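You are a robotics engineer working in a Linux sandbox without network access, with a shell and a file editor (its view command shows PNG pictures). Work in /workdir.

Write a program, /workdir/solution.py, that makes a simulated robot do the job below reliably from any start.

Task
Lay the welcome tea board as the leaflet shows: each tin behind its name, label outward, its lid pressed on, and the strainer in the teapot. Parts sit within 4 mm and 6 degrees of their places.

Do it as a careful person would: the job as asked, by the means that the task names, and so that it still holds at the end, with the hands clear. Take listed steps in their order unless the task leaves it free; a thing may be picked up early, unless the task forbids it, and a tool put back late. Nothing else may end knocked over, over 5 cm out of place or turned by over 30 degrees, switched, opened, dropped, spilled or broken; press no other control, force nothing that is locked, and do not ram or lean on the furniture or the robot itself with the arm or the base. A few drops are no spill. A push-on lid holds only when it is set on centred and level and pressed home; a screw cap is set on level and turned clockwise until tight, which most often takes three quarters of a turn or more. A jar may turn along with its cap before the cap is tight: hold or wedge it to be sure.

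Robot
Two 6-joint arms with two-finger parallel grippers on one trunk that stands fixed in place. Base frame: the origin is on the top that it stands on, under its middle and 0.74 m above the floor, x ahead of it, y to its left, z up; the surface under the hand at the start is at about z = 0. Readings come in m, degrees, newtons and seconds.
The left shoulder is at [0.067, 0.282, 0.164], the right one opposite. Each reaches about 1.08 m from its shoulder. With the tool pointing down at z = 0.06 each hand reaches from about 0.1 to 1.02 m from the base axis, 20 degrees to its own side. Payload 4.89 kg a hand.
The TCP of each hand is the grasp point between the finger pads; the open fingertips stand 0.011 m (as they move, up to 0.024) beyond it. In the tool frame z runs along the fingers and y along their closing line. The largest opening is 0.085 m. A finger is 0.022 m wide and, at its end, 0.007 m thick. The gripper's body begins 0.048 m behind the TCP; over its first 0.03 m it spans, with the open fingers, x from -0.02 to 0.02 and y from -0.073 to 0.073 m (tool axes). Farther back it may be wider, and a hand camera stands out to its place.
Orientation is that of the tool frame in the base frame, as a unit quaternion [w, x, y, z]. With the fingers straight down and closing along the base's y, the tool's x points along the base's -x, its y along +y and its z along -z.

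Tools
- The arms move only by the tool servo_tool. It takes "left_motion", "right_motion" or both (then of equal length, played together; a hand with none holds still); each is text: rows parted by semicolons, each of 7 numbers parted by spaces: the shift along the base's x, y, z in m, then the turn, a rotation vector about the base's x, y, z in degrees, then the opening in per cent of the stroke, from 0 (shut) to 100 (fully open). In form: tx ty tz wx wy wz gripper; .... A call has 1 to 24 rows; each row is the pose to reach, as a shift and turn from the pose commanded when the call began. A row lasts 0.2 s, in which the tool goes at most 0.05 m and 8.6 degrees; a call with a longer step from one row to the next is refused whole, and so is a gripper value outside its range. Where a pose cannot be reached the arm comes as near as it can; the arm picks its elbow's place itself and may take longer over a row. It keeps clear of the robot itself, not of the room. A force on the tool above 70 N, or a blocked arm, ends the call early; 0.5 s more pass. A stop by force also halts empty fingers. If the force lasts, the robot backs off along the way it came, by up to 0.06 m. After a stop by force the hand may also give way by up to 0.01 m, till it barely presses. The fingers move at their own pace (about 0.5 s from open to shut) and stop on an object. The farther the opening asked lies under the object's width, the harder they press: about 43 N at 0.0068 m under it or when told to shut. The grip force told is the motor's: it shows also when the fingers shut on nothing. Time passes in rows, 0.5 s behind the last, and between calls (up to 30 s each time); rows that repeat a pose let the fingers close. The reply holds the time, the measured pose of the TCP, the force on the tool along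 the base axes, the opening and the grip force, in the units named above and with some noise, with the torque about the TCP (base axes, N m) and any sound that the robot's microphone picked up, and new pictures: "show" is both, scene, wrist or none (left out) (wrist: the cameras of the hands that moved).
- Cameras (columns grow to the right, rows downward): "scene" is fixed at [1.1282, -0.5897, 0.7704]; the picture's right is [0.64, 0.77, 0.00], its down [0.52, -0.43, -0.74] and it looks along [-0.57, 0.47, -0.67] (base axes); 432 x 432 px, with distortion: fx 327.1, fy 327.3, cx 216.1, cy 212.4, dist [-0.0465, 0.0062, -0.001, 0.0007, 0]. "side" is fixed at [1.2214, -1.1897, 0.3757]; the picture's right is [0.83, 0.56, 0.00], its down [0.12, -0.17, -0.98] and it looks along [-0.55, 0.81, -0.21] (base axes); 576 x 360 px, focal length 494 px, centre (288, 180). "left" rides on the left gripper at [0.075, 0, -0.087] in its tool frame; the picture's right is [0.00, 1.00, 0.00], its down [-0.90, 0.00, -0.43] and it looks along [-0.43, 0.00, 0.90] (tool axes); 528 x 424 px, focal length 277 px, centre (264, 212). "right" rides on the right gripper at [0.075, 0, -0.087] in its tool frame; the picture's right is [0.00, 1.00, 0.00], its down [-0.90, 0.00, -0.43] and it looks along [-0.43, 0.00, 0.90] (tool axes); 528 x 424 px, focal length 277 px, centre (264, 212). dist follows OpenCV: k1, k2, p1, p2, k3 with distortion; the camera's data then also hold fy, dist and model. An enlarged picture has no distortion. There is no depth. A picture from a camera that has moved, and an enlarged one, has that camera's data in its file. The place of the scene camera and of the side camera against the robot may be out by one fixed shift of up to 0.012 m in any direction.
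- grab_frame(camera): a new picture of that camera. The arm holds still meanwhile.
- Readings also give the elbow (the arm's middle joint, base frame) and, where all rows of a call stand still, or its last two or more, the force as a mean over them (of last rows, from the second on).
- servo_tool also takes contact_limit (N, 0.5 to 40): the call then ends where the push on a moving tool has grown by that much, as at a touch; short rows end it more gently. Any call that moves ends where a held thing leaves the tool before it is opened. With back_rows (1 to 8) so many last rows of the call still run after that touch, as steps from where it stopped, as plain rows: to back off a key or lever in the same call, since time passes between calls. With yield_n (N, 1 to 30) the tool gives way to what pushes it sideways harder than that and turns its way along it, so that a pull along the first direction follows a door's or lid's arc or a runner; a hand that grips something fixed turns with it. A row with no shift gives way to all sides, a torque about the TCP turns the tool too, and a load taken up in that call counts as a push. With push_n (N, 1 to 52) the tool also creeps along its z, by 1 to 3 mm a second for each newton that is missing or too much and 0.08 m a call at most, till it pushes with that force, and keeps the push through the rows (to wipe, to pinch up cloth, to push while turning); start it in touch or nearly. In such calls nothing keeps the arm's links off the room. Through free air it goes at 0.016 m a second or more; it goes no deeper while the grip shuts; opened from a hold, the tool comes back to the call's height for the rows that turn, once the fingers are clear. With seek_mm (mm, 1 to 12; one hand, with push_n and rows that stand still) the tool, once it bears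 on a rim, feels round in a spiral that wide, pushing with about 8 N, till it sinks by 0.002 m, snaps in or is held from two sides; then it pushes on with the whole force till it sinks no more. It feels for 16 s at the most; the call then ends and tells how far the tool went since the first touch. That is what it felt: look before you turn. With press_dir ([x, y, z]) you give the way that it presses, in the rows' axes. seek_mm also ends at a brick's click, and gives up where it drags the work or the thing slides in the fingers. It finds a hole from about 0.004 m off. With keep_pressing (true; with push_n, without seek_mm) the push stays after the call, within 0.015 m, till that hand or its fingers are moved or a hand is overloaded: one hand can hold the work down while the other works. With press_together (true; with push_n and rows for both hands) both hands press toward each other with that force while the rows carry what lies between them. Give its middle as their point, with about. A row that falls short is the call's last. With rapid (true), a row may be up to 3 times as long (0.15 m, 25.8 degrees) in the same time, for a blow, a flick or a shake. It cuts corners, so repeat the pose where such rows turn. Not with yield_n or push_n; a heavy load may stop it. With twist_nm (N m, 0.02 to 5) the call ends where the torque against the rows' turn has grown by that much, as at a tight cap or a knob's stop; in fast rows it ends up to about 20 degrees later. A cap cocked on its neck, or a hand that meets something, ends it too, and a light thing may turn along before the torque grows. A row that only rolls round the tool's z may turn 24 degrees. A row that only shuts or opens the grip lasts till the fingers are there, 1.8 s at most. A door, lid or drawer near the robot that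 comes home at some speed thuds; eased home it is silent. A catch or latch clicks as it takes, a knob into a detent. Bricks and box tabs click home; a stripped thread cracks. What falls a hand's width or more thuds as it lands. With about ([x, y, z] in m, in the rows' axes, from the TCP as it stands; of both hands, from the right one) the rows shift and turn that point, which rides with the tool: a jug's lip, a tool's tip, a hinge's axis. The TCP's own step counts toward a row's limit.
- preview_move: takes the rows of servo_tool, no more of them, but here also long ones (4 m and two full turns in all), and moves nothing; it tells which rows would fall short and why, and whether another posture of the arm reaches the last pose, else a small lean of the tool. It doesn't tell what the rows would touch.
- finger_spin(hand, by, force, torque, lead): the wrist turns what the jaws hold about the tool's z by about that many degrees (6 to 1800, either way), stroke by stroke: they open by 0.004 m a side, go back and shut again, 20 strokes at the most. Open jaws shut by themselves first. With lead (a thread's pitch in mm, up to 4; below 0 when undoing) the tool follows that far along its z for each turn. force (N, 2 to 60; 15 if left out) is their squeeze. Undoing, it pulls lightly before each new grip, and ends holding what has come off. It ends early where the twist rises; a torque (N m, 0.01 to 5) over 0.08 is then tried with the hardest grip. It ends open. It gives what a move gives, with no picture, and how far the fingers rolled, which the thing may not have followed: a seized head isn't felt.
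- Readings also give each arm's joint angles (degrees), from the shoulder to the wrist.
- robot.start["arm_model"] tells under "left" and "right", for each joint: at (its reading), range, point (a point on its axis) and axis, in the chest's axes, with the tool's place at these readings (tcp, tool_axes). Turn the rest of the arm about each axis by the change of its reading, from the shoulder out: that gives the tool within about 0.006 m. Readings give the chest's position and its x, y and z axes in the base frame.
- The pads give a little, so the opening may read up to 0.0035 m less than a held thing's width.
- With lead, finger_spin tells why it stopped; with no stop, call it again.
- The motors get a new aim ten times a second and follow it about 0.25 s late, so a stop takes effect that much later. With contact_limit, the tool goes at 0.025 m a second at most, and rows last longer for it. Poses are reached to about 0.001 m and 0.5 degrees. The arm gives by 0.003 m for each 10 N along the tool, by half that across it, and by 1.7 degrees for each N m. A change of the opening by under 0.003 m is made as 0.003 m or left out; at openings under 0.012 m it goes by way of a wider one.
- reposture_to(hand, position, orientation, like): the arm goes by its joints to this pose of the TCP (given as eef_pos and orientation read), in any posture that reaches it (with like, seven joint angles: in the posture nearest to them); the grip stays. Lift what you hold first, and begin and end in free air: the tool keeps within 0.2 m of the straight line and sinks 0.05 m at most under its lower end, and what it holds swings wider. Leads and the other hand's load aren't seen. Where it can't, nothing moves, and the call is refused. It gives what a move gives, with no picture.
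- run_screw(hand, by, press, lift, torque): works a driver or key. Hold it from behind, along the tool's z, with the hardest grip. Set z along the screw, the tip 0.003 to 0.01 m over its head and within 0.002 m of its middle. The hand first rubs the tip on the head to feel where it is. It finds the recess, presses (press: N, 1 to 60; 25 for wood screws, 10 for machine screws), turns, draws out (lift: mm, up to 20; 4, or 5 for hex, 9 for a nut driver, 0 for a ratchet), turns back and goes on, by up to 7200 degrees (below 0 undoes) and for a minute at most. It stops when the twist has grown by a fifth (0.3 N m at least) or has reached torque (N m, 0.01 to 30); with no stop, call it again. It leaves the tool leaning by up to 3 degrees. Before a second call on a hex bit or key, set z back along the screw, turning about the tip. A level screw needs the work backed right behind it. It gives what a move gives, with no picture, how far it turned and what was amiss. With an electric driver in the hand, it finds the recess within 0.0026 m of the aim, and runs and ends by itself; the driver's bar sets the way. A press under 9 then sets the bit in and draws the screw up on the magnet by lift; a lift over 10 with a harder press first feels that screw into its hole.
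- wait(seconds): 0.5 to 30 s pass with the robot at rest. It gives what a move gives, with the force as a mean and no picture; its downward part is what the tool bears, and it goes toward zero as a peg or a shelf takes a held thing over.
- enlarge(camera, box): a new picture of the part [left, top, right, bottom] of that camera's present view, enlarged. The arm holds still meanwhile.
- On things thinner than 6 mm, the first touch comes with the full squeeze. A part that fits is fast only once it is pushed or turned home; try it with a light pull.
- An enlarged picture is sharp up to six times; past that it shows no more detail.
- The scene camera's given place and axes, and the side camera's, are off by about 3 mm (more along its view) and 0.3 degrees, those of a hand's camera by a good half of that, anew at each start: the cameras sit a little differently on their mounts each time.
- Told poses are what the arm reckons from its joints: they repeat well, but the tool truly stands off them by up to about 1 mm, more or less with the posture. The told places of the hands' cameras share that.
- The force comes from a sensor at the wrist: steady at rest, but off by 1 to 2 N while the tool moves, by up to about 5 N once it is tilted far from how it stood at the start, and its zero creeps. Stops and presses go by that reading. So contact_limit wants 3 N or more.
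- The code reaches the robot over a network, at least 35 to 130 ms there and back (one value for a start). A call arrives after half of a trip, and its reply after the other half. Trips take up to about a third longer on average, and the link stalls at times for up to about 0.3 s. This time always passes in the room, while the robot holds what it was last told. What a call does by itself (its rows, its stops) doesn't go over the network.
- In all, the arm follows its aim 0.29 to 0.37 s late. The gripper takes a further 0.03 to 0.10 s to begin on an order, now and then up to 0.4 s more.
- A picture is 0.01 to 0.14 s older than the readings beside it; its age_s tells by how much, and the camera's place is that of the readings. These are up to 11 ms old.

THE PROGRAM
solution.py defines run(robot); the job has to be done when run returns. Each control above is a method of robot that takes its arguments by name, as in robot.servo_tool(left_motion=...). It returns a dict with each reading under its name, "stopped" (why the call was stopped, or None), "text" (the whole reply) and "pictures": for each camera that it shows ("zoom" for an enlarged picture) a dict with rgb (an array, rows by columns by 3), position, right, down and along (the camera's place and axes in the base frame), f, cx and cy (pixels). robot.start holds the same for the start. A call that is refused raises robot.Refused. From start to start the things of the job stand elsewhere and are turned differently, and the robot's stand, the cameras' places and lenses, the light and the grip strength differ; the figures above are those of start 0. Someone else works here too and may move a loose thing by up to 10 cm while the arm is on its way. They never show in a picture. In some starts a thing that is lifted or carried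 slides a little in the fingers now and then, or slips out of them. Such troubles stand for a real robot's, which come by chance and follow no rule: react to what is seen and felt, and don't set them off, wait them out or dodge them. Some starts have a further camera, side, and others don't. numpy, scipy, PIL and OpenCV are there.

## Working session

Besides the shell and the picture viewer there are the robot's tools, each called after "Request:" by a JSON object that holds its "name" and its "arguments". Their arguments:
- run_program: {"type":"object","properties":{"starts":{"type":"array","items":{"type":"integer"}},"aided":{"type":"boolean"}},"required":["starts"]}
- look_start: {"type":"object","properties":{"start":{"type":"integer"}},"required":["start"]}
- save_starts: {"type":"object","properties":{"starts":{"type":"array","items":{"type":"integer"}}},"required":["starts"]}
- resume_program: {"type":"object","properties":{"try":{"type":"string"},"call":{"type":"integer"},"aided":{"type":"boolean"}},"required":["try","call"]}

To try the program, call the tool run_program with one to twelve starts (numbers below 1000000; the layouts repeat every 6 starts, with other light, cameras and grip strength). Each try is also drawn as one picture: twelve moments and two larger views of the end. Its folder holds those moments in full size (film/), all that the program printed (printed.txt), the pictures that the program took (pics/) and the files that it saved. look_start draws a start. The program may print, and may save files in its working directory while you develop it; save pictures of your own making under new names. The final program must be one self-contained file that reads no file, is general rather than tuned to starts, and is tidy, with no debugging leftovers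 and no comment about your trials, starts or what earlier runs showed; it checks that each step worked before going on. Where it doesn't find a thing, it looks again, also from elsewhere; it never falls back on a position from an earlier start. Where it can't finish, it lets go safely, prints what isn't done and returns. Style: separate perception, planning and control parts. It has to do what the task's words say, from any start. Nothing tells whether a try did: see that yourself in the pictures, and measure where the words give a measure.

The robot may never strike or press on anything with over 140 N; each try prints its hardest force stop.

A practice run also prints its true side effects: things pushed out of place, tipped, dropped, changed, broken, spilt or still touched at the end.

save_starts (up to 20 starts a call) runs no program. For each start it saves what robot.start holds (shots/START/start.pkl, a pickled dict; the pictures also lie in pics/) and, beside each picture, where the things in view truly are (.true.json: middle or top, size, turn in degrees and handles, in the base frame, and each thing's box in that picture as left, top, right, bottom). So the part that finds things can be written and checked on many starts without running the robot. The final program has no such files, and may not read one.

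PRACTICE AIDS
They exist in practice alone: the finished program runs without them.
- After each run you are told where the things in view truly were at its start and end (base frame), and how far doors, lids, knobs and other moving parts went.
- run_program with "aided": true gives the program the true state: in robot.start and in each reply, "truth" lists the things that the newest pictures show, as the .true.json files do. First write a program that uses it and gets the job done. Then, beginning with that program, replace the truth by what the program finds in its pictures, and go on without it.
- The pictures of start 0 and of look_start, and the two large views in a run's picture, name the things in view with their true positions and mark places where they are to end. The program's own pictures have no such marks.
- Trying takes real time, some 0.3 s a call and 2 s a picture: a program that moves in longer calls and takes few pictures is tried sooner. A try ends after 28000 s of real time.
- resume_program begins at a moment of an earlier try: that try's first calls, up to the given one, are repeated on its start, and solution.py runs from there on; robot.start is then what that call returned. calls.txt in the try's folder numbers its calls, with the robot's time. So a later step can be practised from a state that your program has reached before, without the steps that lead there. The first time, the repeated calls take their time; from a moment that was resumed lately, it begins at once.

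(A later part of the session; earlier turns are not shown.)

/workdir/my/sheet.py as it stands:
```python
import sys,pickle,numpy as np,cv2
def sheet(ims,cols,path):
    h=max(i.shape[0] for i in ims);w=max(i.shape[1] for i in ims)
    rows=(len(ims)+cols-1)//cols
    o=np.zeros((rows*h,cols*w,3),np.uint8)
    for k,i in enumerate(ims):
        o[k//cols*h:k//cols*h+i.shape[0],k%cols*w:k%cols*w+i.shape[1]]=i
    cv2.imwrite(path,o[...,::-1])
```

```bash
cd /workdir/my; cat src/e_control.py src/f_looking.py
```

```text
# ======================================================================================
# Control: the arms' moves, grips and cameras
# ======================================================================================

class Slipped(Trouble):
    """A part has left the fingers."""

    def __init__(self, part):
        super().__init__(f'the {part.name} slipped out of the fingers')
        self.part = part


class Link:
    """The robot and its latest readings, shared by both arms."""

    def __init__(self, robot):
        self.robot, self.readings, self.sounds = robot, dict(robot.start), []

    def call(self, control, **arguments):
        try:
            reply = getattr(self.robot, control)(**arguments)
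        except self.robot.Refused as refusal:
            raise Trouble(f'{control} was refused: {refusal}') from refusal
        self.readings.update(reply)
        self.sounds.append(str(reply.get('heard', '')))
        return reply

    def heard(self, sound):
        """Whether the microphone has picked up a sound since this was last asked."""
        sounds, self.sounds = self.sounds, []
        return any(sound in text for text in sounds)


class Arm:
    """Moves in straight lines, feels for contact and takes pictures.

    The fingers keep to opening unless they grip. load is the transfer of the part in them.
    """
    ROWS_PER_CALL = 20

    def __init__(self, link, side):
        self.link, self.side = link, side
        self.opening, self.gripping, self.load = FULL_GAP, False, None
        self.mount = Pose()

    def _reading(self, name):
        return np.array(self.link.readings[f'{self.side}_{name}'], float)

    @property
    def pose(self):
        rotation = Rotation.from_quat(np.roll(self._reading('orientation'), -1))
        return Pose(self._reading('eef_pos') * 1000, rotation.as_matrix())

    @property
    def gap(self):
        return float(self._reading('finger_gap')) * 1000

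    def outline(self):
        """Points on the hand and on what it holds, in the tool frame."""
        if self.load is None:
            return hand_points(round(self.opening))
        return np.vstack([hand_points(round(self.gap)), self.load.hold(self.load.part.shape.skin)])

    def _play(self, poses, **options):
        """Run through the poses, one row each; gives why the robot stopped early, if it did."""
        stroke = 0 if self.gripping else 100 * self.opening / FULL_GAP
        for first in range(0, len(poses), self.ROWS_PER_CALL):
            start = self.pose
            rows = [(*(pose.p - start.p) / 1000, *turn_vector(pose.R @ start.R.T), stroke)
                    for pose in poses[first:first + self.ROWS_PER_CALL]]
            text = '; '.join(' '.join(f'{value:.5f}' for value in row) for row in rows)
            reply = self.link.call('servo_tool', **{f'{self.side}_motion': text}, **options)
            if self.load:
                self._follow_load()
            if reply['stopped']:
                return reply['stopped']
        return None

    def _follow_load(self):
        part = self.load.part
        part.put(self.pose @ self.load.hold)
        if self.gap < self.load.grip.width / 2:
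            self.load = None
            raise Slipped(part)

    def move(self, *waypoints):
        """Go through free air, pausing at each waypoint so that no corner is cut."""
        poses, target = [], waypoints[-1]
        for a, b in zip((self.pose,) + waypoints, waypoints):
            if max(a.offset_to(b)) > 0.3 or b is target:
                poses += poses_along([a, b], 30, 7) + [b]
        stopped = self._play(poses)
        if not stopped and self.pose.offset_to(target)[0] > 4:
            stopped = self._play(poses_along([self.pose, target], 30, 7) + [target])
        distance, angle = self.pose.offset_to(target)
        if stopped or distance > 15 or angle > 5:
            raise Trouble(f'the {self.side} arm did not arrive: {stopped or "no way there"}')

    def settle(self, pose):
        """Take out what is left of the error to a pose."""
        for _ in range(2):
            distance, angle = self.pose.offset_to(pose)
            if distance > 0.5 or angle > 0.4:
                self.move(pose)

    def feel(self, target, limit, gentle=0.0):
        """Go to target, the last gentle mm slowly; True if something pushed back on the way."""
        start = self.pose
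        distance = start.offset_to(target)[0]
        slow_from = between(start, target, max(0.0, 1 - gentle / (distance + 1e-9)))
        poses = poses_along([start, slow_from], 40, 4) if distance > gentle else []
        poses += poses_along([slow_from, target], max(1.6, gentle / 14), 4) if gentle else []
        return bool(self._play(poses + [target], contact_limit=limit))

    def press(self, force):
        """Push along the fingers for a moment, and come back."""
        start = self.pose
        self._play([start] * 8, push_n=force)
        self.move(start.raised(12))

    def weigh(self):
        """The downward force on the hand at rest."""
        self.link.call('wait', seconds=0.5)
        return -self._reading('mean force')[2]

    def grip(self):
        self.gripping = True
        self._play([self.pose] * 3)

    def let_go(self):
        self.gripping, self.load = False, None
        self._play([self.pose] * 3)

    def look(self, points=None):
        """A view from the hand's camera, enlarged to just hold the points if some are given."""
        frame = None if points is None else self._frame_around(points)
        if frame:
            picture = self.link.call('enlarge', camera=self.side, box=frame)['pictures']['zoom']
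        else:
            picture = self.link.call('grab_frame', camera=self.side)['pictures'][self.side]
        return View(picture, self.pose, self.gap, self.mount)

    def _frame_around(self, points):
        """The part of the picture that holds the points; None if that is nearly all of it."""
        q = (self.pose @ CAMERA_IN_TOOL).local(points)
        pixels = CAMERA_SIZE / 2 + CAMERA_FOCAL * q[:, :2] / np.maximum(q[:, 2:], 20)
        low, high = (np.clip(corner, 0, CAMERA_SIZE) for corner in (pixels.min(0), pixels.max(0)))
        share = max(*(high - low) / CAMERA_SIZE, 0.25)
        if share > 0.94:
            return None
        half = share * CAMERA_SIZE / 2
        middle = np.clip((low + high) / 2, half, CAMERA_SIZE - half)
        return [int(round(value)) for value in (*(middle - half), *(middle + half))]


class Mover:
    """Takes the arms about the scene, one at a time and over the things on the table."""
    CLEAR_HEIGHT = 190

    def __init__(self, robot, scene):
        self.link, self.scene = Link(robot), scene
        self.arms = {side: Arm(self.link, side) for side in SIDES}
        self.active = None

    def use(self, side, more=()):
        """The arm on one side, with the other one out of its way and clear of some more blocks."""
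        if self.active is not self.arms[side] or more:
            self.park(next(arm for arm in self.arms.values() if arm.side != side), more)
        self.active = self.arms[side]
        return self.active

    def park(self, arm, more=()):
        self.travel(arm, resting_pose(arm.side, self.scene.fixed() + list(more)))

    def travel(self, arm, target):
        """Go up, across and down, feeling the way down among the things."""
        start = arm.pose
        if arm.load:
            blocks, margin = self.scene.blocks(arm.load.part), max(22, arm.load.grip.overlap)
        else:
            blocks, margin = self.scene.blocks(), 18
        height = passing_height(start, target, arm.outline(), blocks, margin)
        if arm.load is None and math.dist(start.p[:2], target.p[:2]) > 20:
            height = max(height, self.CLEAR_HEIGHT)
        arm.move(*(pose.at_height(max(pose.p[2], height)) for pose in (start, target)))
        if target.p[2] < height and arm.feel(target, 6):
            raise Trouble(f'the {arm.side} hand met something on its way down')

    def look_at(self, arm, target, offset, yaws=(0,), points=None):
        self.travel(arm, viewing_pose(arm.side, target + offset, target, yaws, self.scene.fixed()))
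        return arm.look(points)


# ======================================================================================
# Looking around: taking the cameras to where they show what is not known yet
# ======================================================================================

class Lookout:
    """Finds things, and looks again from elsewhere when a view does not show them."""
    TRAY_DISTANCE, AREA_REACH = 370, 220

    def __init__(self, mover, scene):
        self.mover, self.scene = mover, scene

    def find_leaflet(self, arm):
        R, mirror = attitude(0, 40), np.array([1, SIDES[arm.side], 1])
        for eye in ((400, 80, 520), (470, 130, 520), (440, 30, 460)):
            arm.move(Pose(eye * mirror - R @ CAMERA_IN_TOOL.p, R))
            if self.scene.find_fixture(self.scene.leaflet, [arm.look()], Pose((280, 0, 0)),
                                       (90, 200, 0, 0, 0, 20), 0.5):
                return
        raise Trouble('the leaflet is not to be seen')

    def find_board(self, arm):
        for x, y, height in ((460, -60, 480), (520, -140, 420), (520, 60, 420)):
            centre = np.array([x, y, BOARD_TOP])
            view = self.mover.look_at(arm, centre, (0, 0, height),
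                                      points=square_around(centre, 200, 290))
            if self.scene.find_fixture(self.scene.board, [view], Pose((470, -50, 0)),
                                       (130, 200, 0, 0, 0, 30), 0.4):
                return view
        raise Trouble('the board is not to be seen')

    def follow_board(self, arm):
        """The view from where the hand is, if it confirms the board; else find the board anew."""
        view = arm.look()
        if self.scene.confirm_board([view]):
            return view
        self.find_board(arm)
        return None

    def calibrate(self, arm):
        """Learn how the hand's camera sits on its mount, from three views of the board."""
        board = self.scene.board
        for _ in range(3):
            views = [self.find_board(arm)]
            centre = board.pose((0, 0, BOARD_TOP))
            views += [self.mover.look_at(arm, centre, (0, 0, 290), [yaw]) for yaw in (90, -90)]
            match, correction = Matcher(BOARD, views).calibrate(board.pose)
            if all(Matcher(BOARD, [view]).locate(match.pose, [0] * 6).support > 0.35
                   for view in views):
                board.put(match.pose)
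                arm.mount = arm.mount @ correction
                return views
        raise Trouble(f'the {arm.side} camera does not agree with itself')

    def area(self, side):
        """The middle of the table beside the board; side is 1, -1, or 0 for the board's own."""
        return np.array([490, self.scene.board.pose.p[1] + side * self.TRAY_DISTANCE, 0])

    def survey(self, centre, reach):
        arm = self.mover.use(sides_for(centre)[0])
        points, inward = square_around(centre, reach, reach, (0, 60)), -SIDES[arm.side]
        views = [self.mover.look_at(arm, centre - (40, 0, 0), offset, points=points)
                 for offset in ((70, 40 * inward, 520), (190, 80 * inward, 430))]
        return Survey(views, centre, reach)

    def take_stock(self):
        """Find the board, read its names, and find the trays and the parts on them."""
        scene, surveys = self.scene, []
        for side, sign in SIDES.items():
            board_views = self.calibrate(self.mover.use(side))
            survey = self.survey(self.area(sign), self.AREA_REACH)
            scene.find_fixture(scene.trays[side], survey.views, Pose(survey.centre),
                               (100, 100, 0, 0, 0, 30), 0.3)
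            surveys.append(survey)
        scene.parts = leaflet_steps(scene.board, plate_paints(board_views, scene.board.pose))
        scene.find_standing(surveys)

    def search(self, thing):
        """Look for a thing around where it was last, then all over the table; True if found."""
        last_seen = thing.last_seen
        for sighting in self._sightings(thing):
            thing.put(*sighting)
            if self.examine(thing):
                return True
            thing.last_seen = last_seen
        return False

    def _sightings(self, thing):
        areas = [(self.area(side), self.AREA_REACH) for side in (1, -1, 0)]
        if thing.last_seen is not None:
            areas.sort(key=lambda area: math.dist(area[0], thing.last_seen))
            areas.insert(0, (thing.last_seen * (1, 1, 0), 150))
        if thing.shape is SPOON:
            yield from self.scene.free_slots(thing)
        for centre, reach in areas:
            survey = self.survey(centre, reach)
            self.recheck(survey.views)
            yield from self.scene.sightings(thing, survey)

    def recheck(self, views):
        for thing in self.scene.doubtful(views):
            self.examine(thing)

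    def examine(self, part):
        """Measure a part from three sides and close by; it is lost if that does not show it."""
        scene, arm = self.scene, self.mover.use(sides_for(part.middle)[0])
        views = [self.mover.look_at(arm, part.middle, offset, points=part.corners(20))
                 for offset in ((-20, 120, 270), (-20, -120, 270), (130, 0, 260))]
        if scene.level(part.middle) > TRAY_FLOOR:
            self.follow_board(arm)
        if scene.measure(part, views):
            scene.read_labels(views)
        else:
            scene.lose(part)
        return part.seat is not None

    def read_label(self, tin):
        """Look at one face of a tin after the other until the label is found."""
        arm, views = self.mover.use(sides_for(tin.middle)[0]), []
        for face in map(tin.pose.spun, range(0, 360, 90)):
            if not tin.label_seen:
                views.append(self.mover.look_at(arm, face.p, face.R @ (160, 0, 280),
                                                range(-90, 91, 45), tin.corners(30)))
                self.scene.read_labels(views)

    def review(self):
        """Look over the whole board, so that what has left its place is noticed."""
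        arm, board = self.mover.active, self.scene.board
        views = [self.find_board(arm)]
        views.append(self.mover.look_at(arm, board.middle, (180, 0, 330), points=board.corners(30)))
        self.recheck(views)
```

```bash
cd /workdir/my; cat src/g_job.py; cat dbg.py; cat fault.py
```

```text
# ======================================================================================
# The job
# ======================================================================================

class Handler:
    """Takes a part, carries it and sets it down, checking each step by sight or by touch."""
    SIDESTEPS = [(0, 0), (0, 0), (2, 0), (-2, 0), (0, 2), (0, -2)]

    def __init__(self, mover, lookout, scene):
        self.mover, self.lookout, self.scene = mover, lookout, scene

    def move(self, part):
        """Bring a part to its place, or else make the move that lets it be taken better."""
        arm, transfer = self.approach(part)
        self.pick_up(arm, transfer)
        if transfer.carrier is None:
            self.put_down(arm, transfer.target)
        else:
            self.set_in_place(arm, transfer)
        if transfer.carrier is None or not looks_down(arm.pose):
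            self.lookout.examine(transfer.part)
        else:
            self.inspect(arm, transfer.part)

    def approach(self, part):
        """Bring an open hand over a part, and plan anew if the part has shifted meanwhile."""
        scene = self.scene
        for _ in range(3):
            transfer = plan_transfer(scene, part)
            arm, taken = self.mover.use(transfer.side), transfer.part
            arm.opening = transfer.grip.opening
            self.mover.travel(arm, transfer.tool_over(taken.pose))
            watched = scene.holder if taken.carrier is scene.holder else taken
            if not scene.confirm(watched, [arm.look(watched.corners(22))], (12, 12, 0, 0, 0, 8),
                                 0.22 if taken.fallen else 0.35):
                scene.lose(watched)
                raise Trouble(f'the {taken.name} is not where it was')
            if math.dist(transfer.origin.p, taken.pose.p) < 5:
                return arm, transfer
        raise Trouble(f'the {part.name} does not keep still')

    def pick_up(self, arm, transfer):
        part, grip = transfer.part, transfer.grip
        grasp = transfer.tool_for(part.pose)
        part.failed_grasps += (grasp,)
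        arm.settle(transfer.tool_over(part.pose))
        unladen = arm.weigh()
        if arm.feel(grasp, 6) and math.dist(arm.pose.p, grasp.p) > 4:
            raise Trouble(f'the fingers met something at the {part.name}')
        arm.grip()
        if not max(grip.width - 4.5, grip.width / 2) < arm.gap < grip.width + 2.5:
            raise Trouble(f'the fingers closed to {arm.gap:.0f} mm on the {part.name}')
        pose = (arm.pose @ transfer.hold).at_height(part.pose.p[2])
        if part.shape is not SPOON and not part.fallen:
            match = locate_gripped(grip, arm.look(part.corners(12)), pose, self.scene.blocks(part))
            if match.support < 0.25:
                raise Trouble(f'the {part.name} is not between the fingers')
            pose = match.pose
        transfer.hold = arm.pose.inverse() @ pose
        arm.load, part.snapped = transfer, False
        arm.feel(arm.pose.raised(35 if part.shape is SPOON else 15), 20)
        if arm.weigh() - unladen > grip.weight + 2.3:
            arm.feel(grasp, 10)
            self.release(arm, pose)
            raise Trouble(f'something else comes up with the {part.name}')
        part.failed_grasps = ()

    def set_in_place(self, arm, transfer):
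        """Lower the part into its place by feel; where it sits on a rim, lift it and aim again."""
        part = transfer.part
        depth, allowance = (3, 1.5) if part.snaps else (-12, part.entry / 2)

        def tool_at(height, aside=(0, 0)):
            tool = transfer.tool_for(transfer.target)
            return tool.shifted(turn(z=tool.yaw) @ (*aside, height))

        for aside in self.SIDESTEPS:
            self.mover.travel(arm, tool_at(part.entry + max(30, transfer.grip.overlap)))
            if looks_down(arm.pose) and not self.take_aim(arm, transfer):
                continue
            above = tool_at(part.entry + 6, aside)
            if arm.feel(above, 6):
                continue
            arm.settle(above)
            arm.feel(tool_at(depth, aside), 7, gentle=part.entry + 6 - depth)
            if arm.pose.p[2] - tool_at(max(depth, 0)).p[2] < allowance:
                self.release(arm, transfer.target, transfer.carrier)
                return
        raise Trouble(f'the {part.name} does not go into its place')

    def take_aim(self, arm, transfer):
        """Measure the place and the part in the fingers; False if the hand had to go and look."""
        scene, part = self.scene, transfer.part
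        view = self.lookout.follow_board(arm)
        if view is None:
            return False
        if part.support is not scene.board:
            if not scene.confirm(part.support, [view], (4, 4, 0, 0, 0, 3)):
                scene.lose(part.support)
                raise Trouble(f'the {part.support.name} is not where it was')
        corners = part.corners(8)
        view = arm.look(np.vstack([corners, corners - (0, 0, transfer.grip.overlap)]))
        match = locate_held(transfer.grip, view, transfer.hold)
        if match.support < (0.15 if part.shape is SPOON else 0.25):
            raise Trouble(f'the {part.name} is not to be seen in the hand')
        transfer.hold = view.tool.inverse() @ match.pose
        return True

    def put_down(self, arm, pose):
        """Carry the load over a pose, if that can be done, and lower it until it bears."""
        transfer = arm.load
        height = max(30, transfer.grip.overlap)
        try:
            self.mover.travel(arm, transfer.tool_for(pose).raised(height))
        except Trouble:
            if arm.load is None:
                raise
        part = transfer.part
        drop = part.pose(part.shape.skin)[:, 2].min() - self.scene.level(part.middle) + 10
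        arm.feel(arm.pose.raised(-drop), 5, gentle=40)
        self.release(arm, part.shape.resting(part.pose.R, self.scene.ground(part.middle)))

    @staticmethod
    def release(arm, pose, carrier=None):
        """Let go and lift the hand. Leaning fingers open wider, to pass up along the part."""
        transfer = arm.load
        transfer.part.put(pose, carrier)
        if not looks_down(arm.pose):
            arm.opening = min(arm.opening + 16, FULL_GAP)
        arm.let_go()
        arm.move(arm.pose.at_height(transfer.tool_over(pose).p[2]))

    def inspect(self, arm, part):
        self.lookout.follow_board(arm)
        spans = (5, 5, 4, 0, 0, part.shape.twist)
        if not self.scene.confirm(part, [arm.look(part.corners(20))], spans):
            self.lookout.examine(part)

    def press_home(self, lid):
        """Press on the lid's middle with shut fingers until it is heard to snap."""
        arm = self.mover.active
        top = lid.pose((0, 0, lid.shape.height))
        touching = Pose(top + (0, 0, fingertip(0)), attitude(arm.pose.yaw))
        arm.opening = 0.0
        self.mover.travel(arm, touching.raised(20))
        for force in (30, 42):
            if not lid.snapped:
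                arm.feel(touching.raised(-3), 3, gentle=15)
                arm.press(force)
                lid.snapped = arm.link.heard('snap')
        arm.opening = GRIPS[lid.name].opening
        arm.move(touching.raised(25))
        if not lid.snapped:
            raise Trouble(f'the {lid.name} was not heard to snap on')


class Job:
    """Works through the leaflet's steps, always on the first one that is not done."""
    PASSES, EFFORTS, SEARCHES = 2, 8, 5
    BETWEEN_THE_ARMS = -3
    UNSEEN_THINGS = [box((330, 750), (-600, 500), (0, 150))]

    def __init__(self, robot):
        self.scene = Scene()
        self.mover = Mover(robot, self.scene)
        self.lookout = Lookout(self.mover, self.scene)
        self.handler = Handler(self.mover, self.lookout, self.scene)
        self.efforts, self.searches = collections.Counter(), collections.Counter()
        self.leaflet_home = None

    def prepare(self):
        """The upper arms would meet the leaflet, unless it stands between them for the time."""
        self.lookout.find_leaflet(self.mover.arms['right'])
        self.leaflet_home = self.scene.leaflet.pose.p[1]
        self.slide_leaflet(self.BETWEEN_THE_ARMS, self.UNSEEN_THINGS)
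        self.lookout.take_stock()

    def slide_leaflet(self, y, blocks):
        leaflet = self.scene.leaflet
        for _ in range(4):
            shift = (y - leaflet.pose.p[1]) / leaflet.pose.R[1, 1]
            if abs(shift) < 10:
                return
            side = 'right' if shift > 0 else 'left'
            arm = self.mover.use(side, LEAFLET.blocks_at(leaflet.pose @ Pose((0, shift, 0))))
            start = Pose((470, SIDES[side] * 140, 350), attitude(0, 20))
            way_in, pushed, way_out = plan_leaflet_push(side, start, leaflet.pose, abs(shift),
                                                        WALLS + blocks)
            self.mover.travel(arm, start)
            arm.opening = 0.0
            arm.move(way_in[0])
            if not arm.feel(way_in[1], 6):
                arm.feel(pushed, 15)
            arm.move(*(pose.shifted(arm.pose.p - pushed.p) for pose in way_out), start)
            arm.opening = FULL_GAP
            self.lookout.find_leaflet(arm)
        raise Trouble('the leaflet does not slide')

    def lay_board(self):
        for _ in range(self.PASSES):
            if self.next_part():
                self.lay_parts()
                self.attempt(self.lookout.review)
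                self.efforts.clear()

    def next_part(self):
        return next((part for part in self.scene.parts
                     if not part.laid and self.efforts[part] < self.EFFORTS
                     and (part.support is self.scene.board or part.support.laid)), None)

    def lay_parts(self):
        while part := self.next_part():
            self.efforts[part] += 1
            if not self.attempt(self.advance, part):
                self.attempt(self.recover, part)

    def attempt(self, step, *arguments):
        """Take a step; False if it failed. No failure may keep the hands from letting go."""
        try:
            step(*arguments)
        except Exception as trouble:
            print(f'trouble: {trouble}')
            if isinstance(trouble, Slipped):
                self.scene.lose(trouble.part)
            return False
        return True

    def advance(self, part):
        """Do what a part needs next. No part is carried while another's place is unknown."""
        for thing in self.scene.missing():
            if thing.seat is None and self.searches[thing] < self.SEARCHES:
                self.searches[thing] += 1
                if not self.lookout.search(thing):
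                    self.searches[thing] += 2
        if part.support.seat is None:
            return
        take_nearest(part, self.scene.parts)
        if part.carrier is part.support and not part.in_place:
            self.lookout.examine(part)
        if part.seat is None:
            return
        if not part.facing_known and not part.fallen:
            self.lookout.read_label(part)
        if not part.in_place:
            self.handler.move(part)
        if part.in_place and not part.laid:
            self.handler.press_home(part)

    def recover(self, part):
        self.free_hands()
        self.lookout.find_board(self.mover.active)
        if part.seat:
            self.lookout.examine(part)

    def free_hands(self):
        for arm in self.mover.arms.values():
            if arm.load:
                self.attempt(self.handler.put_down, arm, arm.load.origin)
            if arm.gripping:
                arm.let_go()

    def restore_leaflet(self):
        if self.leaflet_home is not None:
            arm = self.mover.active or self.mover.arms['right']
            self.mover.park(arm)
            self.lookout.find_leaflet(arm)
            known = self.scene.blocks(self.scene.leaflet)
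            self.slide_leaflet(self.leaflet_home, known if self.scene.parts else self.UNSEEN_THINGS)

    def carry_out(self):
        """Gives what is not done."""
        if self.attempt(self.prepare):
            self.lay_board()
        self.attempt(self.free_hands)
        undone = [f'laying the {part.name}' for part in self.scene.parts if not part.laid]
        if not self.scene.parts:
            undone.append('laying the board')
        if not self.attempt(self.restore_leaflet):
            undone.append('putting the leaflet back')
        for arm in self.mover.arms.values():
            self.attempt(self.mover.park, arm)
        return undone


def run(robot):
    undone = Job(robot).carry_out()
    print('not done: ' + ', '.join(undone) if undone else 'the tea board is laid')

# ---------------------------------------------------------------- development only
import pickle as _pk, time as _tm, traceback as _tb
_D={'calls':0,'views':[],'fits':[],'truth':[]};_log=open('dbg.txt','w');_CAP=750
def _say(*a): print(_D['calls'],*a,file=_log,flush=True)
def _f(p): return f"({p.p[0]:.1f},{p.p[1]:.1f},{p.p[2]:.1f}|{p.yaw:.1f},t{p.tilt:.1f})"
def _pp(p): return None if p is None else (p.p,p.R)
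def _name(sh):
    for k,v in list(globals().items())+[('TIN_'+k,v) for k,v in TINS.items()]:
        if v is sh and k.split('_')[0].isupper(): return k
_call=Link.call
def _c(self,control,**a):
    _D['calls']+=1
    if _D['calls']>_CAP: raise SystemExit('dev cap')
    try: r=_call(self,control,**a)
    except Exception as e: _say('REFUSED',e);raise
    if r.get('truth'): _D['truth'].append((_D['calls'],r['truth']))
    odd=[l for l in r.get('text','').split('\n') if any(w in l for w in('leant','sound','heard','click','thud','short','blocked'))]
    if odd or (r.get('stopped') and 'changed by as mu' not in r['stopped']): _say('  *',(r.get('stopped') or '')[:150],'|',' / '.join(odd)[:230])
    if control=='servo_tool' and len(a)>1:
        h='left' if 'left_motion' in a else 'right'
        _say('   feel',{k:v for k,v in a.items() if 'motion' not in k},'STOP' if r.get('stopped') else '','z %.1f'%(r[h+'_eef_pos'][2]*1e3),'F',np.round(r[h+'_ft_force'],1),'gap %.1f'%(r[h+'_finger_gap']*1e3))
    if control=='wait': _say('   wait',r['left_mean force'],r['right_mean force'])
    return r
Link.call=_c
_vi=View.__init__
def _v(self,picture,tool,gap,mount):
    _vi(self,picture,tool,gap,mount);self.id=_D['calls'];_D['views'].append(dict(id=self.id,tool=_pp(tool),gap=gap,mount=_pp(mount)))
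View.__init__=_v
_loc=Matcher.locate
def _l(self,guess,spans,frame=None):
    m=_loc(self,guess,spans,frame);n=_name(self.shape);fr=frame or Pose(guess(self.shape.middle))
    _D['fits'].append(dict(shape=n,call=_D['calls'],views=[v.id for v in self.views],guess=_pp(guess),spans=spans,frame=_pp(frame),blocks=[(_pp(b.pose),b.half,b.corner) for b in self.blocks],pose=_pp(m.pose),support=m.support,paint=m.paint))
    d=np.r_[fr.local(m.pose(guess.local(fr.p))),turn_vector(fr.R.T@m.pose.R@guess.R.T@fr.R)]
    if m.support>.4 or not _D.get('quiet'): _say('  fit',n,_f(m.pose),'d',' '.join(f'{x:.1f}' for x in d),f's{m.support:.2f} p{m.paint:.2f}')
    return m
Matcher.locate=_l
def _trace(cls,name):
    f=getattr(cls,name)
    def g(self,*a,**k):
        _say(name,*[x.name if isinstance(x,Thing) else x.side if isinstance(x,Arm) else x.part.name if isinstance(x,Transfer) else '' for x in a])
        return f(self,*a,**k)
    setattr(cls,name,g)
for _k,_ns in {Job:('slide_leaflet','advance','recover'),Handler:('pick_up','take_aim','put_down','inspect','press_home'),Lookout:('survey','search','examine','read_label','review','find_board'),Scene:('lose','tumbled')}.items():
    for _n in _ns: _trace(_k,_n)
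def _hush(name):
    f=getattr(Scene,name)
    def g(self,*a):
        _D['quiet']=1
        try: return f(self,*a)
        finally: _D['quiet']=0
    setattr(Scene,name,g)
for _n in ('standing','tumbled','find_fixture'): _hush(_n)
_pt=plan_transfer
def plan_transfer(scene,part):
    t0=_tm.process_time();t=_pt(scene,part);a,b=t.tool_for(t.origin),t.tool_for(t.target)
    _say(f'plan {part.name} {t.side} {"place" if t.carrier else "FREE"} {_f(t.origin)}>{_f(t.target)} yaw {a.yaw:.0f}>{b.yaw:.0f} lean {lean_of(a):.0f}>{lean_of(b):.0f} {_tm.process_time()-t0:.1f}s');return t
_rel=Handler.release
def _r(arm,pose,carrier=None):
    _say('release',arm.load.part.name,'short %.1f'%(arm.pose.p[2]-arm.load.tool_for(pose).p[2]));_rel(arm,pose,carrier)
Handler.release=staticmethod(_r)
_ti=Trouble.__init__
def _t(self,*a): _ti(self,*a);_say('RAISE',*a)
Trouble.__init__=_t
_att=Job.attempt
def _a(self,step,*x):
    def w(*y):
        try: step(*y)
        except Trouble: raise
        except Exception: _say('Error BUG',_tb.format_exc());raise
    return _att(self,w,*x)
Job.attempt=_a
_run=run
def run(robot):
    t=_tm.process_time()
    try: _run(robot)
    except BaseException: _say(_tb.format_exc());raise
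    finally: _say('END cpu %.0f'%(_tm.process_time()-t));_pk.dump(_D,open('dbg.pkl','wb'))
_mv=Arm.move
def _m(self,*w):
    sc=_D.get('scene')
    if sc and sc.leaflet.seat:
        way=poses_along([self.pose,*w],50,15);rooms=[arm_room(self.side,p,sc.fixed()+[TABLE]) for p in way];i=int(np.argmin(rooms))
        if rooms[i]<8: _say('TIGHT',self.side,_f(way[i]),'%.0f'%rooms[i])
    return _mv(self,*w)
Arm.move=_m
_si=Scene.__init__
def _s(self): _si(self);_D['scene']=self
Scene.__init__=_s
_dump=_pk.dump
def _d(D,f): D.pop('scene',0);_dump(D,f)
class _pk: dump=staticmethod(_d)

# ---------------------------------------------------------------- development only: let parts go in mid-carry
import zlib as _zl
_F={'done':set()};_P={'tin lid':1,'teapot':.5,'sencha tin':.3,'breakfast tin':.3,'jasmine tin':.3,'jar lid':.3,'teapot lid':.3,'spoon':.2,'bottle':.15};_CAP=1200
_pl=Arm._play
def _drop(self,poses,**o):
    if not self.load or o or len(poses)<8 or self.load.part in _F['done']: return _pl(self,poses,**o)
    if 'rng' not in _F: _F['rng']=np.random.default_rng(_zl.crc32(self.link.robot.start['pictures']['scene']['rgb'].tobytes()))
    r=_F['rng'];part=self.load.part;_F['done'].add(part)
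    if r.random()>_P.get(part.name,0.05): return _pl(self,poses,**o)
    k=int(r.integers(4,min(len(poses)-1,21)));start=self.pose
    rows=[(*(p.p-start.p)/1000,*turn_vector(p.R@start.R.T),0 if i<k else 100*self.opening/FULL_GAP) for i,p in enumerate(poses[:k+2])]
    self.link.call('servo_tool',**{self.side+'_motion':'; '.join(' '.join(f'{v:.5f}' for v in row) for row in rows)})
    part.put(self.pose@self.load.hold);_say('FAULT',part.name,_f(part.pose),f'row {k}/{len(poses)}')
    self.load=None
    raise Slipped(part)
Arm._play=_drop
```

```bash
cd /workdir/my; cat ev.sh log.sh; ls /workdir | head -80; ls -d /workdir/*/028* 2>/dev/null; ./ev.sh 028_start39 | tail -50
```

```text
#!/bin/bash
# ev.sh RUN [from] [to]: story of faults; repeated lines are folded
f=$(ls -d /workdir/runs/$1*|tail -1)/dbg.txt
awk -v a=${2:-0} -v b=${3:-99999} '$1>=a && $1<=b' $f | grep -E "FAULT|RAISE|  \* |FREE|plan .*t[1-9][0-9]|plan .*lean [0-9]+>[3-9][0-9]|lose|Error|END" | grep -v "heard: snap$\|slipped" | awk '{k=$0; sub(/^[0-9]+ /,"",k); gsub(/[-0-9.]+/,"",k); if (n[k]++<2 || $2=="FAULT") print}' | cut -c1-150
#!/bin/bash
# summary of notable events
for d in "$@"; do for f in /workdir/runs/$d*/dbg.txt; do echo "== $(basename $(dirname $f)) snaps $(grep -c 'heard: snap' $f) aims $(grep -c take_aim $f)"; grep -E "RAISE|TIGHT|  \* |Error|END|search|examine|read_label|lose|FREE|FAULT|short (-[3-9]|[2-9]|[1-9][0-9])" $f | grep -v "heard: snap$" | cut -c1-170; done; done
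my
pics
runs
shots
solution.py
start0
/workdir/runs/028_start30
/workdir/runs/028_start31
/workdir/runs/028_start34
/workdir/runs/028_start38
/workdir/runs/028_start39
/workdir/runs/028_start41
86   *  | heard: thud
86 FAULT sencha tin (410.9,-13.0,114.0|2.7,t0.2) row 16/21
86 lose sencha tin
182 FAULT tin lid (446.0,-27.6,107.8|-23.3,t0.5) row 13/18
182 lose tin lid
197 plan tin lid left FREE (452.8,16.2,35.7|4.0,t178.4)>(607.0,220.0,26.0|180.0,t90.0) yaw -161>-0 lean 22>67 8.8s
219 plan tin lid left FREE (606.5,217.1,27.2|179.4,t93.0)>(675.0,20.0,0.0|-120.0,t0.0) yaw -1>60 lean 33>60 2.0s
282 FAULT tin lid (515.6,130.0,105.8|3.0,t0.3) row 9/18
282 lose tin lid
296 plan tin lid left place (555.5,182.9,10.6|90.4,t13.0)>(405.8,-0.1,70.0|93.8,t0.0) yaw -15>-11 lean 13>0 0.6s
334 FAULT tin lid (457.3,136.2,107.1|2.7,t0.4) row 12/18
365 RAISE there is no room to move the tin lid
472 RAISE there is no room to move the tin lid
638 FAULT teapot lid (565.3,-252.5,142.0|3.1,t0.3) row 13/18
638 lose teapot lid
736 END cpu 201
```

```bash
cd /workdir/my; ./ev.sh 028_start34 | head -30; ./ev.sh 028_start31 | head -30; cat lib.py
```

```text
62 FAULT bottle (404.1,-331.4,79.0|-5.4,t0.2) row 7/14
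62 lose bottle
177 FAULT tin lid (465.0,22.3,107.3|17.0,t0.3) row 12/18
177 lose tin lid
192 plan tin lid left FREE (494.8,94.8,35.0|-88.0,t179.2)>(682.0,160.0,20.0|-0.0,t90.0) yaw -118>0 lean 49>50 9.0s
214 plan tin lid left FREE (684.4,145.5,19.7|178.7,t90.3)>(675.0,160.0,0.0|-60.0,t0.0) yaw -1>120 lean 36>54 2.1s
278   *  | heard: thud
278 FAULT tin lid (567.2,248.8,103.5|-4.8,t0.3) row 5/17
278 lose tin lid
332   *  | heard: thud
332 FAULT tin lid (502.9,220.3,105.7|-7.2,t0.5) row 9/17
387 FAULT teapot (543.4,-190.0,51.2|-5.5,t0.3) row 9/11
387 lose teapot
456 FAULT cup (528.8,83.5,76.4|-5.8,t0.5) row 6/14
456 lose cup
469 plan cup left FREE (545.3,137.0,18.7|40.4,t77.6)>(575.0,260.0,6.0|60.0,t0.0) yaw 37>45 lean 27>54 5.7s
524 FAULT cup (539.9,115.6,82.1|-5.9,t0.4) row 9/16
524 lose cup
538 plan cup left FREE (515.2,177.7,15.6|-79.4,t54.0)>(550.0,160.0,0.0|-0.0,t0.0) yaw -79>0 lean 12>42 1.0s
713 END cpu 441
66 FAULT bottle (348.6,-263.5,79.2|0.9,t0.5) row 10/14
66 lose bottle
195 FAULT tin lid (443.6,45.3,106.3|-0.0,t0.3) row 10/18
195 lose tin lid
210 lose tin lid
225 plan tin lid left FREE (495.4,82.6,36.7|40.0,t172.0)>(607.0,100.0,20.0|180.0,t90.0) yaw -155>0 lean 46>39 9.7s
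229 RAISE the tin lid is not where it was
260 plan tin lid left place (494.6,84.5,16.4|23.5,t20.8)>(341.1,-57.6,70.1|0.5,t0.0) yaw 82>61 lean 33>18 1.2s
268 RAISE the fingers closed to 0 mm on the tin lid
307 plan tin lid left FREE (496.2,85.8,30.6|-130.2,t157.8)>(607.0,100.0,20.0|180.0,t90.0) yaw 22>0 lean 25>55 9.0s
310 RAISE the tin lid is not where it was
332 plan tin lid left place (493.4,81.2,16.6|71.1,t20.9)>(341.3,-57.6,70.1|45.5,t0.0) yaw 85>61 lean 39>18 1.2s
344   * stopped in row 6 (left hand): the held thing left the tool; the commanded pose is now the measured one | 
389 RAISE the fingers met something at the tin lid
452 RAISE the fingers met something at the tin lid
496 FAULT tin lid (407.8,277.3,105.8|-80.3,t167.1) row 5/26
597   *  | heard: thud
597 FAULT tin lid (363.5,98.6,108.7|0.7,t0.1) row 13/17
732 FAULT teapot (493.7,-267.5,49.7|-2.7,t0.3) row 7/13
732 lose teapot
745 plan teapot right place (498.4,-326.9,10.3|-2.4,t19.2)>(484.9,-187.0,10.0|0.7,t0.0) yaw 87>91 lean 19>0 0.1s
757   * stopped in row 4 (right hand): the held thing left the tool; the commanded pose is now the measured one | 
757 lose teapot
770 plan teapot right place (500.0,-322.5,10.2|-2.9,t15.3)>(484.6,-187.2,10.0|0.7,t0.0) yaw 87>91 lean 15>0 0.1s
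870   * stopped in row 5 (left hand): the held thing left the tool; the commanded pose is now the measured one | 
870 lose sugar jar
985   *  | heard: thud
985 FAULT spoon (530.2,-271.3,175.3|-3.9,t0.2) row 11/23
985 lose spoon
996 lose spoon
import glob,json,pickle,sys,time
sys.path.insert(0,'/workdir/my')
from sheet import sheet
for f in sorted(glob.glob('/workdir/my/src/[a-g]_*.py')): exec(compile(open(f).read(),f,'exec'))
np.set_printoptions(precision=2,suppress=True,linewidth=170)
def old_view(e,mount=None):
    return View(e['pic'],Pose(e['pose'][0]*1e3,e['pose'][1]),e['gap']*1e3,mount or Pose())
def paint_view(v,items=(),k=1,gamma=.6):
    im=(255*(np.clip(v.tone,0,255)/255)**gamma).astype('u1');im[(v.unmasked==0)&(cv2.dilate(v.unmasked,np.ones((3,3)))>0)]=(255,0,255)
    im=cv2.resize(im,None,fx=k,fy=k,interpolation=cv2.INTER_CUBIC)
    for it in items:
        sh,pose=it[:2];P,_=Matcher(sh,[v],it[2] if len(it)>2 else ()).outlines(pose)[0]
        for u,w in v.project(pose(P)): cv2.circle(im,(int(((u+.5)*k-.5)*16),int(((w+.5)*k-.5)*16)),12,(0,255,255),-1,cv2.LINE_AA,4)
    return im
def fmt(p): return f"({p.p[0]:.1f},{p.p[1]:.1f},{p.p[2]:.1f}|{p.yaw:.1f},t{p.tilt:.1f})"
import os
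def P_(t): return None if t is None else Pose(*t)
def shape_named(n): return TINS[n[4:]] if n[4:] in TINS else globals()[n]
class Run:
    def __init__(s,d):
        s.d=d if os.path.isdir(d) else sorted(glob.glob(f'/workdir/runs/{d}*'))[-1];s.D=pickle.load(open(s.d+'/dbg.pkl','rb'));s.V={v['id']:v for v in s.D['views']};s.ids=list(s.V)
    def pic(s,i):
        f=sorted([f for f in glob.glob(f'{s.d}/pics/*.png') if '/000_' not in f],key=lambda f:int(os.path.basename(f).split('_')[0]))[s.ids.index(i)];p=json.load(open(f[:-3]+'json'));p['rgb']=cv2.imread(f)[...,::-1].copy();return p
    def view(s,i,mount=None):
        v=s.V[i];w=View(s.pic(i),P_(v['tool']),v['gap'],mount or P_(v['mount']));w.id=i;return w
    def matcher(s,f): return Matcher(shape_named(f['shape']),[s.view(i) for i in f['views']],[Block(P_(b[0]),b[1],b[2]) for b in f['blocks']])
    def show(s,ids,cols=4,out='/workdir/my/z.png',k=1,fits=True):
        ims=[]
        for i in ids:
            im=paint_view(s.view(i),[(shape_named(f['shape']),P_(f['pose']),[Block(P_(b[0]),b[1],b[2]) for b in f['blocks']]) for f in s.D['fits'] if i in f['views'] and fits],k)
            cv2.putText(im,f'{os.path.basename(s.d)} {i}',(4,16),0,.5,(255,255,0),1);ims.append(im)
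        if out: sheet(ims,cols,out)
        return ims
```

```bash
cd /workdir/runs; grep -l "left the tool" */dbg.txt | tr '\n' ' '; echo; for f in $(grep -l "RAISE the bottle slipped" 01[0-9]*/dbg.txt 02[1-4]*/dbg.txt 02[5-8]*/dbg.txt); do echo == $f; grep -B4 -A0 "left the tool" $f | head -12| cut -c1-160; grep "plan bottle" $f | cut -c1-160; done
```

```text
017_start30/dbg.txt 017_start31/dbg.txt 023_start43/dbg.txt 023_start50/dbg.txt 024_start54/dbg.txt 024_start55/dbg.txt 024_start57/dbg.txt 026_start25/dbg.txt 026_start26/dbg.txt 027_start30/dbg.txt 027_start34/dbg.txt 028_start30/dbg.txt 028_start31/dbg.txt 
== 019_start24/dbg.txt
34 plan bottle right place (389.4,-346.9,6.0|-5.0,t0.0)>(407.8,-147.7,10.0|-5.0,t0.0) yaw -5>-5 lean 0>0 0.0s
== 019_start26/dbg.txt
34 plan bottle right place (395.4,-373.2,6.0|4.3,t0.0)>(390.9,-151.3,10.0|4.3,t0.0) yaw 4>4 lean 0>0 0.0s
59 plan bottle right FREE (324.1,-234.5,52.1|1.8,t97.0)>(675.0,-60.0,0.0|-30.0,t0.0) yaw 2>-30 lean 31>66 0.8s
80 plan bottle right place (684.9,-64.2,0.0|4.2,t0.0)>(391.1,-151.0,10.0|4.2,t0.0) yaw 4>4 lean 6>6 0.2s
101 plan bottle right place (403.5,-529.0,6.0|4.3,t0.0)>(397.3,-230.8,10.0|4.3,t0.0) yaw -11>-11 lean 12>12 2.4s
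== 023_start43/dbg.txt
60    wait [0.2, -0.32, -0.07] [0.08, 0.02, 0.35]
62   fit BOTTLE (367.8,-511.9,6.0|1.0,t0.1) d 0.1 0.4 0.0 -0.0 0.0 0.0 s0.53 p1.00
63    feel {'contact_limit': 20}  z 163.2 F [-1.1 -0.2 -2.2] gap 27.2
64    wait [0.18, -0.33, -0.11] [-0.93, -0.25, -2.19]
65   * stopped in row 5 (right hand): the held thing left the tool; the commanded pose is now the measured one | 
34 plan bottle right place (390.3,-358.8,6.0|1.0,t0.0)>(344.7,-154.0,10.0|1.0,t0.0) yaw 1>1 lean 0>0 0.1s
55 plan bottle right place (368.6,-513.3,6.0|1.0,t0.0)>(345.6,-233.8,10.0|1.0,t0.0) yaw 46>46 lean 6>6 1.3s
78 plan bottle right place (374.1,-518.3,6.4|1.0,t0.0)>(345.9,-234.0,10.0|-14.0,t0.0) yaw 76>61 lean 6>6 5.3s
== 023_start50/dbg.txt
40    wait [0.74, -0.36, 0.89] [0.22, -0.41, 0.05]
42   fit BOTTLE (395.2,-373.8,6.0|4.4,t0.5) d 0.7 -0.1 -0.0 -0.0 -0.0 0.0 s0.59 p1.00
43    feel {'contact_limit': 20}  z 161.7 F [-0.7 -0.9 -2.5] gap 27.3
44    wait [0.74, -0.45, 0.85] [-0.37, -0.81, -2.51]
45   * stopped in row 9 (right hand): the held thing left the tool; the commanded pose is now the measured one | 
34 plan bottle right place (395.8,-373.9,6.0|4.4,t0.0)>(391.2,-152.3,10.0|4.4,t0.0) yaw 4>4 lean 0>0 0.1s
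59 plan bottle right place (393.2,-268.4,22.4|4.3,t0.0)>(391.5,-152.5,10.0|4.3,t0.0) yaw 4>4 lean 0>0 0.0s
87 plan bottle right place (404.1,-530.0,6.0|4.4,t0.0)>(397.3,-231.6,10.0|4.4,t0.0) yaw -11>-11 lean 12>12 2.4s
== 024_start55/dbg.txt
59    wait [0.15, -0.28, -0.27] [-0.37, 0.19, 0.49]
61   fit BOTTLE (367.1,-510.6,6.0|0.5,t0.1) d 0.2 0.9 0.0 -0.0 0.0 0.0 s0.48 p1.00
62    feel {'contact_limit': 20}  z 163.3 F [-1.3  0.2 -2.1] gap 27.1
63    wait [0.17, -0.31, -0.28] [-1.15, 0.29, -2.13]
64   * stopped in row 4 (right hand): the held thing left the tool; the commanded pose is now the measured one | 
34 plan bottle right place (390.5,-356.9,6.0|0.7,t0.0)>(344.6,-152.3,10.0|0.7,t0.0) yaw 1>1 lean 0>0 0.1s
53 plan bottle right place (368.0,-511.4,6.0|0.7,t0.0)>(345.6,-232.1,10.0|0.7,t0.0) yaw 46>46 lean 6>6 2.2s
77 plan bottle right place (366.5,-510.0,5.7|0.6,t0.0)>(345.5,-232.4,10.0|0.6,t0.0) yaw 1>1 lean 0>0 1.9s
== 025_start25/dbg.txt
34 plan bottle right place (390.2,-358.7,6.0|0.8,t0.0)>(344.3,-154.2,10.0|0.8,t0.0) yaw 1>1 lean 0>0 0.1s
56 plan bottle right place (389.9,-358.8,5.1|0.8,t0.0)>(344.3,-154.3,10.0|0.8,t0.0) yaw 1>1 lean 0>0 0.0s
76 plan bottle right place (367.9,-513.5,6.0|0.9,t0.0)>(345.4,-234.1,10.0|0.9,t0.0) yaw 46>46 lean 6>6 3.2s
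== 026_start24/dbg.txt
34 plan bottle right place (389.5,-347.4,6.0|-4.9,t0.0)>(407.9,-147.9,10.0|-4.9,t0.0) yaw -5>-5 lean 0>0 0.1s
58 plan bottle right place (406.8,-185.5,22.2|-4.9,t0.0)>(408.7,-147.7,10.0|-4.9,t0.0) yaw -5>-5 lean 0>0 0.1s
79 plan bottle right place (372.5,-502.6,6.0|-4.8,t0.0)>(401.3,-227.6,10.0|-4.8,t0.0) yaw 55>55 lean 12>12 0.7s
== 026_start26/dbg.txt
60    feel {'contact_limit': 6}  z 148.0 F [ 0.1 -0.4  0.7] gap 47.3
62   fit BOTTLE (403.6,-528.4,6.0|4.7,t0.0) d -0.4 0.7 0.0 -0.0 0.0 -0.0 s0.70 p1.00
63    feel {'contact_limit': 20}  z 162.7 F [-0.2 -0.6 -1.7] gap 27.3
64    wait [0.07, 0.05, 0.08] [-0.28, -0.43, -1.84]
65   * stopped in row 5 (right hand): the held thing left the tool; the commanded pose is now the measured one | 
34 plan bottle right place (395.5,-373.5,6.0|4.3,t0.0)>(390.8,-151.5,10.0|4.3,t0.0) yaw 4>4 lean 0>0 0.1s
55 plan bottle right place (403.7,-529.2,6.0|4.4,t0.0)>(396.9,-231.3,10.0|4.4,t0.0) yaw -11>-11 lean 12>12 2.4s
78 plan bottle right place (407.2,-525.7,6.0|4.3,t0.0)>(396.5,-231.5,10.0|4.3,t0.0) yaw -11>-11 lean 12>12 0.8s
== 026_start28/dbg.txt
33 plan bottle right place (404.9,-343.1,6.0|-5.8,t0.0)>(406.7,-141.5,10.0|-5.8,t0.0) yaw -6>-6 lean 0>0 0.1s
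53 plan bottle right place (403.8,-499.3,6.0|-5.8,t0.0)>(399.0,-221.7,10.0|-5.8,t0.0) yaw -51>-51 lean 6>6 2.5s
== 027_start30/dbg.txt
695    feel {'contact_limit': 6}  z 61.0 F [-0.1  0.7  0.5] gap 66.8
697   fit CUP (457.9,314.1,6.0|-4.8,t0.2) d -0.1 0.3 -0.0 0.0 -0.0 -0.0 s0.64 p1.00
698    feel {'contact_limit': 20}  z 75.6 F [-0.2  0.2 -0.8] gap 53.6
699    wait [-0.18, 0.14, -0.67] [-0.58, 1.18, -0.76]
700   * stopped in row 5 (left hand): the held thing left the tool; the commanded pose is now the measured one | 
34 plan bottle right place (390.9,-347.0,6.0|-5.0,t0.0)>(408.9,-147.6,10.0|-5.0,t0.0) yaw -5>-5 lean 0>0 0.3s
59 plan bottle right place (403.2,-228.2,10.4|-5.0,t0.0)>(409.7,-148.4,10.0|-5.0,t0.0) yaw -5>-5 lean 0>0 0.1s
80 plan bottle right place (373.5,-502.1,6.0|-4.9,t0.0)>(402.7,-227.4,10.0|-4.9,t0.0) yaw 55>55 lean 6>6 0.3s
== 027_start32/dbg.txt
34 plan bottle right place (395.1,-372.7,6.0|4.5,t0.0)>(390.5,-151.2,10.0|4.5,t0.0) yaw 4>4 lean 0>0 0.3s
59 plan bottle right place (392.8,-266.9,22.0|4.5,t0.0)>(390.2,-150.5,10.0|4.5,t0.0) yaw 4>4 lean 0>0 0.1s
80 plan bottle right place (403.6,-528.8,6.0|4.5,t0.0)>(396.7,-230.4,10.0|4.5,t0.0) yaw -10>-10 lean 12>12 2.4s
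== 027_start34/dbg.txt
632    feel {'contact_limit': 6}  z 53.7 F [0.4 0.4 0.1] gap 62.7
634   fit JAR (455.2,381.2,6.0|-5.5,t0.3) d 1.0 -0.6 0.0 -0.0 0.0 -0.0 s0.45 p1.00
635    feel {'contact_limit': 20}  z 69.1 F [ 0.1  0.2 -1.5] gap 50.0
636    wait [0.03, 0.2, -1.47] [0.09, 0.11, -0.77]
637   * stopped in row 5 (left hand): the held thing left the tool; the commanded pose is now the measured one | 
--
657    feel {'contact_limit': 6}  z 53.8 F [-0.2  0.6 -0.2] gap 62.4
659   fit JAR (449.2,384.9,6.2|-5.9,t0.1) d -0.0 -0.8 -0.0 0.0 0.0 0.0 s0.52 p1.00
660    feel {'contact_limit': 20}  z 68.4 F [ 0.   0.7 -1.2] gap 50.0
661    wait [0.02, 0.6, -1.22] [0.1, 0.2, -0.86]
662   * stopped in row 5 (left hand): the held thing left the tool; the commanded pose is now the measured one | 
33 plan bottle right place (407.3,-341.7,6.0|-5.7,t0.0)>(409.3,-139.5,10.0|-5.7,t0.0) yaw -6>-6 lean 0>0 0.3s
69 plan bottle right FREE (403.2,-226.6,46.6|108.7,t89.9)>(675.0,-240.0,0.0|120.0,t0.0) yaw -71>-60 lean 42>48 0.9s
90 plan bottle right place (676.2,-239.1,0.4|-5.6,t0.0)>(409.7,-139.7,10.0|-5.6,t0.0) yaw -6>-6 lean 0>0 0.1s
112 plan bottle right place (406.7,-497.7,6.0|-5.6,t0.0)>(401.7,-219.3,10.0|-5.6,t0.0) yaw -51>-51 lean 6>6 1.8s
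== 028_start31/dbg.txt
339    feel {'contact_limit': 6}  z 45.3 F [-0.6 -1.5  1.4] gap 48.5
341   fit TIN_LID (493.0,78.9,16.6|69.5,t20.9) d -1.9 1.1 0.0 0.0 -0.0 -0.0 s0.39 p1.00
342    feel {'contact_limit': 20}  z 60.5 F [ 0.4 -1.2 -0.2] gap 37.4
343    wait [0.21, -1.34, -0.15] [-0.87, -0.46, -0.09]
344   * stopped in row 6 (left hand): the held thing left the tool; the commanded pose is now the measured one | 
--
752    feel {'contact_limit': 6}  z 98.7 F [0.  0.  0.9] gap 68.4
754   fit TEAPOT (499.2,-327.3,10.3|-3.2,t19.0) d -0.8 0.3 0.0 0.0 0.0 -0.1 s0.49 p0.56
755    feel {'contact_limit': 20}  z 113.6 F [ 0.2  0.6 -2. ] gap 54.0
756    wait [-0.24, 0.84, 0.31] [0.31, 0.55, -2.01]
757   * stopped in row 4 (right hand): the held thing left the tool; the commanded pose is now the measured one | 
--
34 plan bottle right place (390.2,-358.1,6.0|0.7,t0.0)>(344.5,-154.1,10.0|0.7,t0.0) yaw 1>1 lean 0>0 0.3s
55 plan bottle right place (368.0,-512.7,6.0|0.8,t0.0)>(345.9,-233.7,10.0|0.8,t0.0) yaw 46>46 lean 6>6 1.5s
== 028_start34/dbg.txt
33 plan bottle right place (407.0,-341.8,6.0|-5.6,t0.0)>(409.4,-139.6,10.0|-5.6,t0.0) yaw -6>-6 lean 0>0 0.3s
51 plan bottle right place (406.5,-497.9,6.0|-5.6,t0.0)>(401.5,-219.1,10.0|-5.6,t0.0) yaw -51>-51 lean 6>6 1.5s
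```

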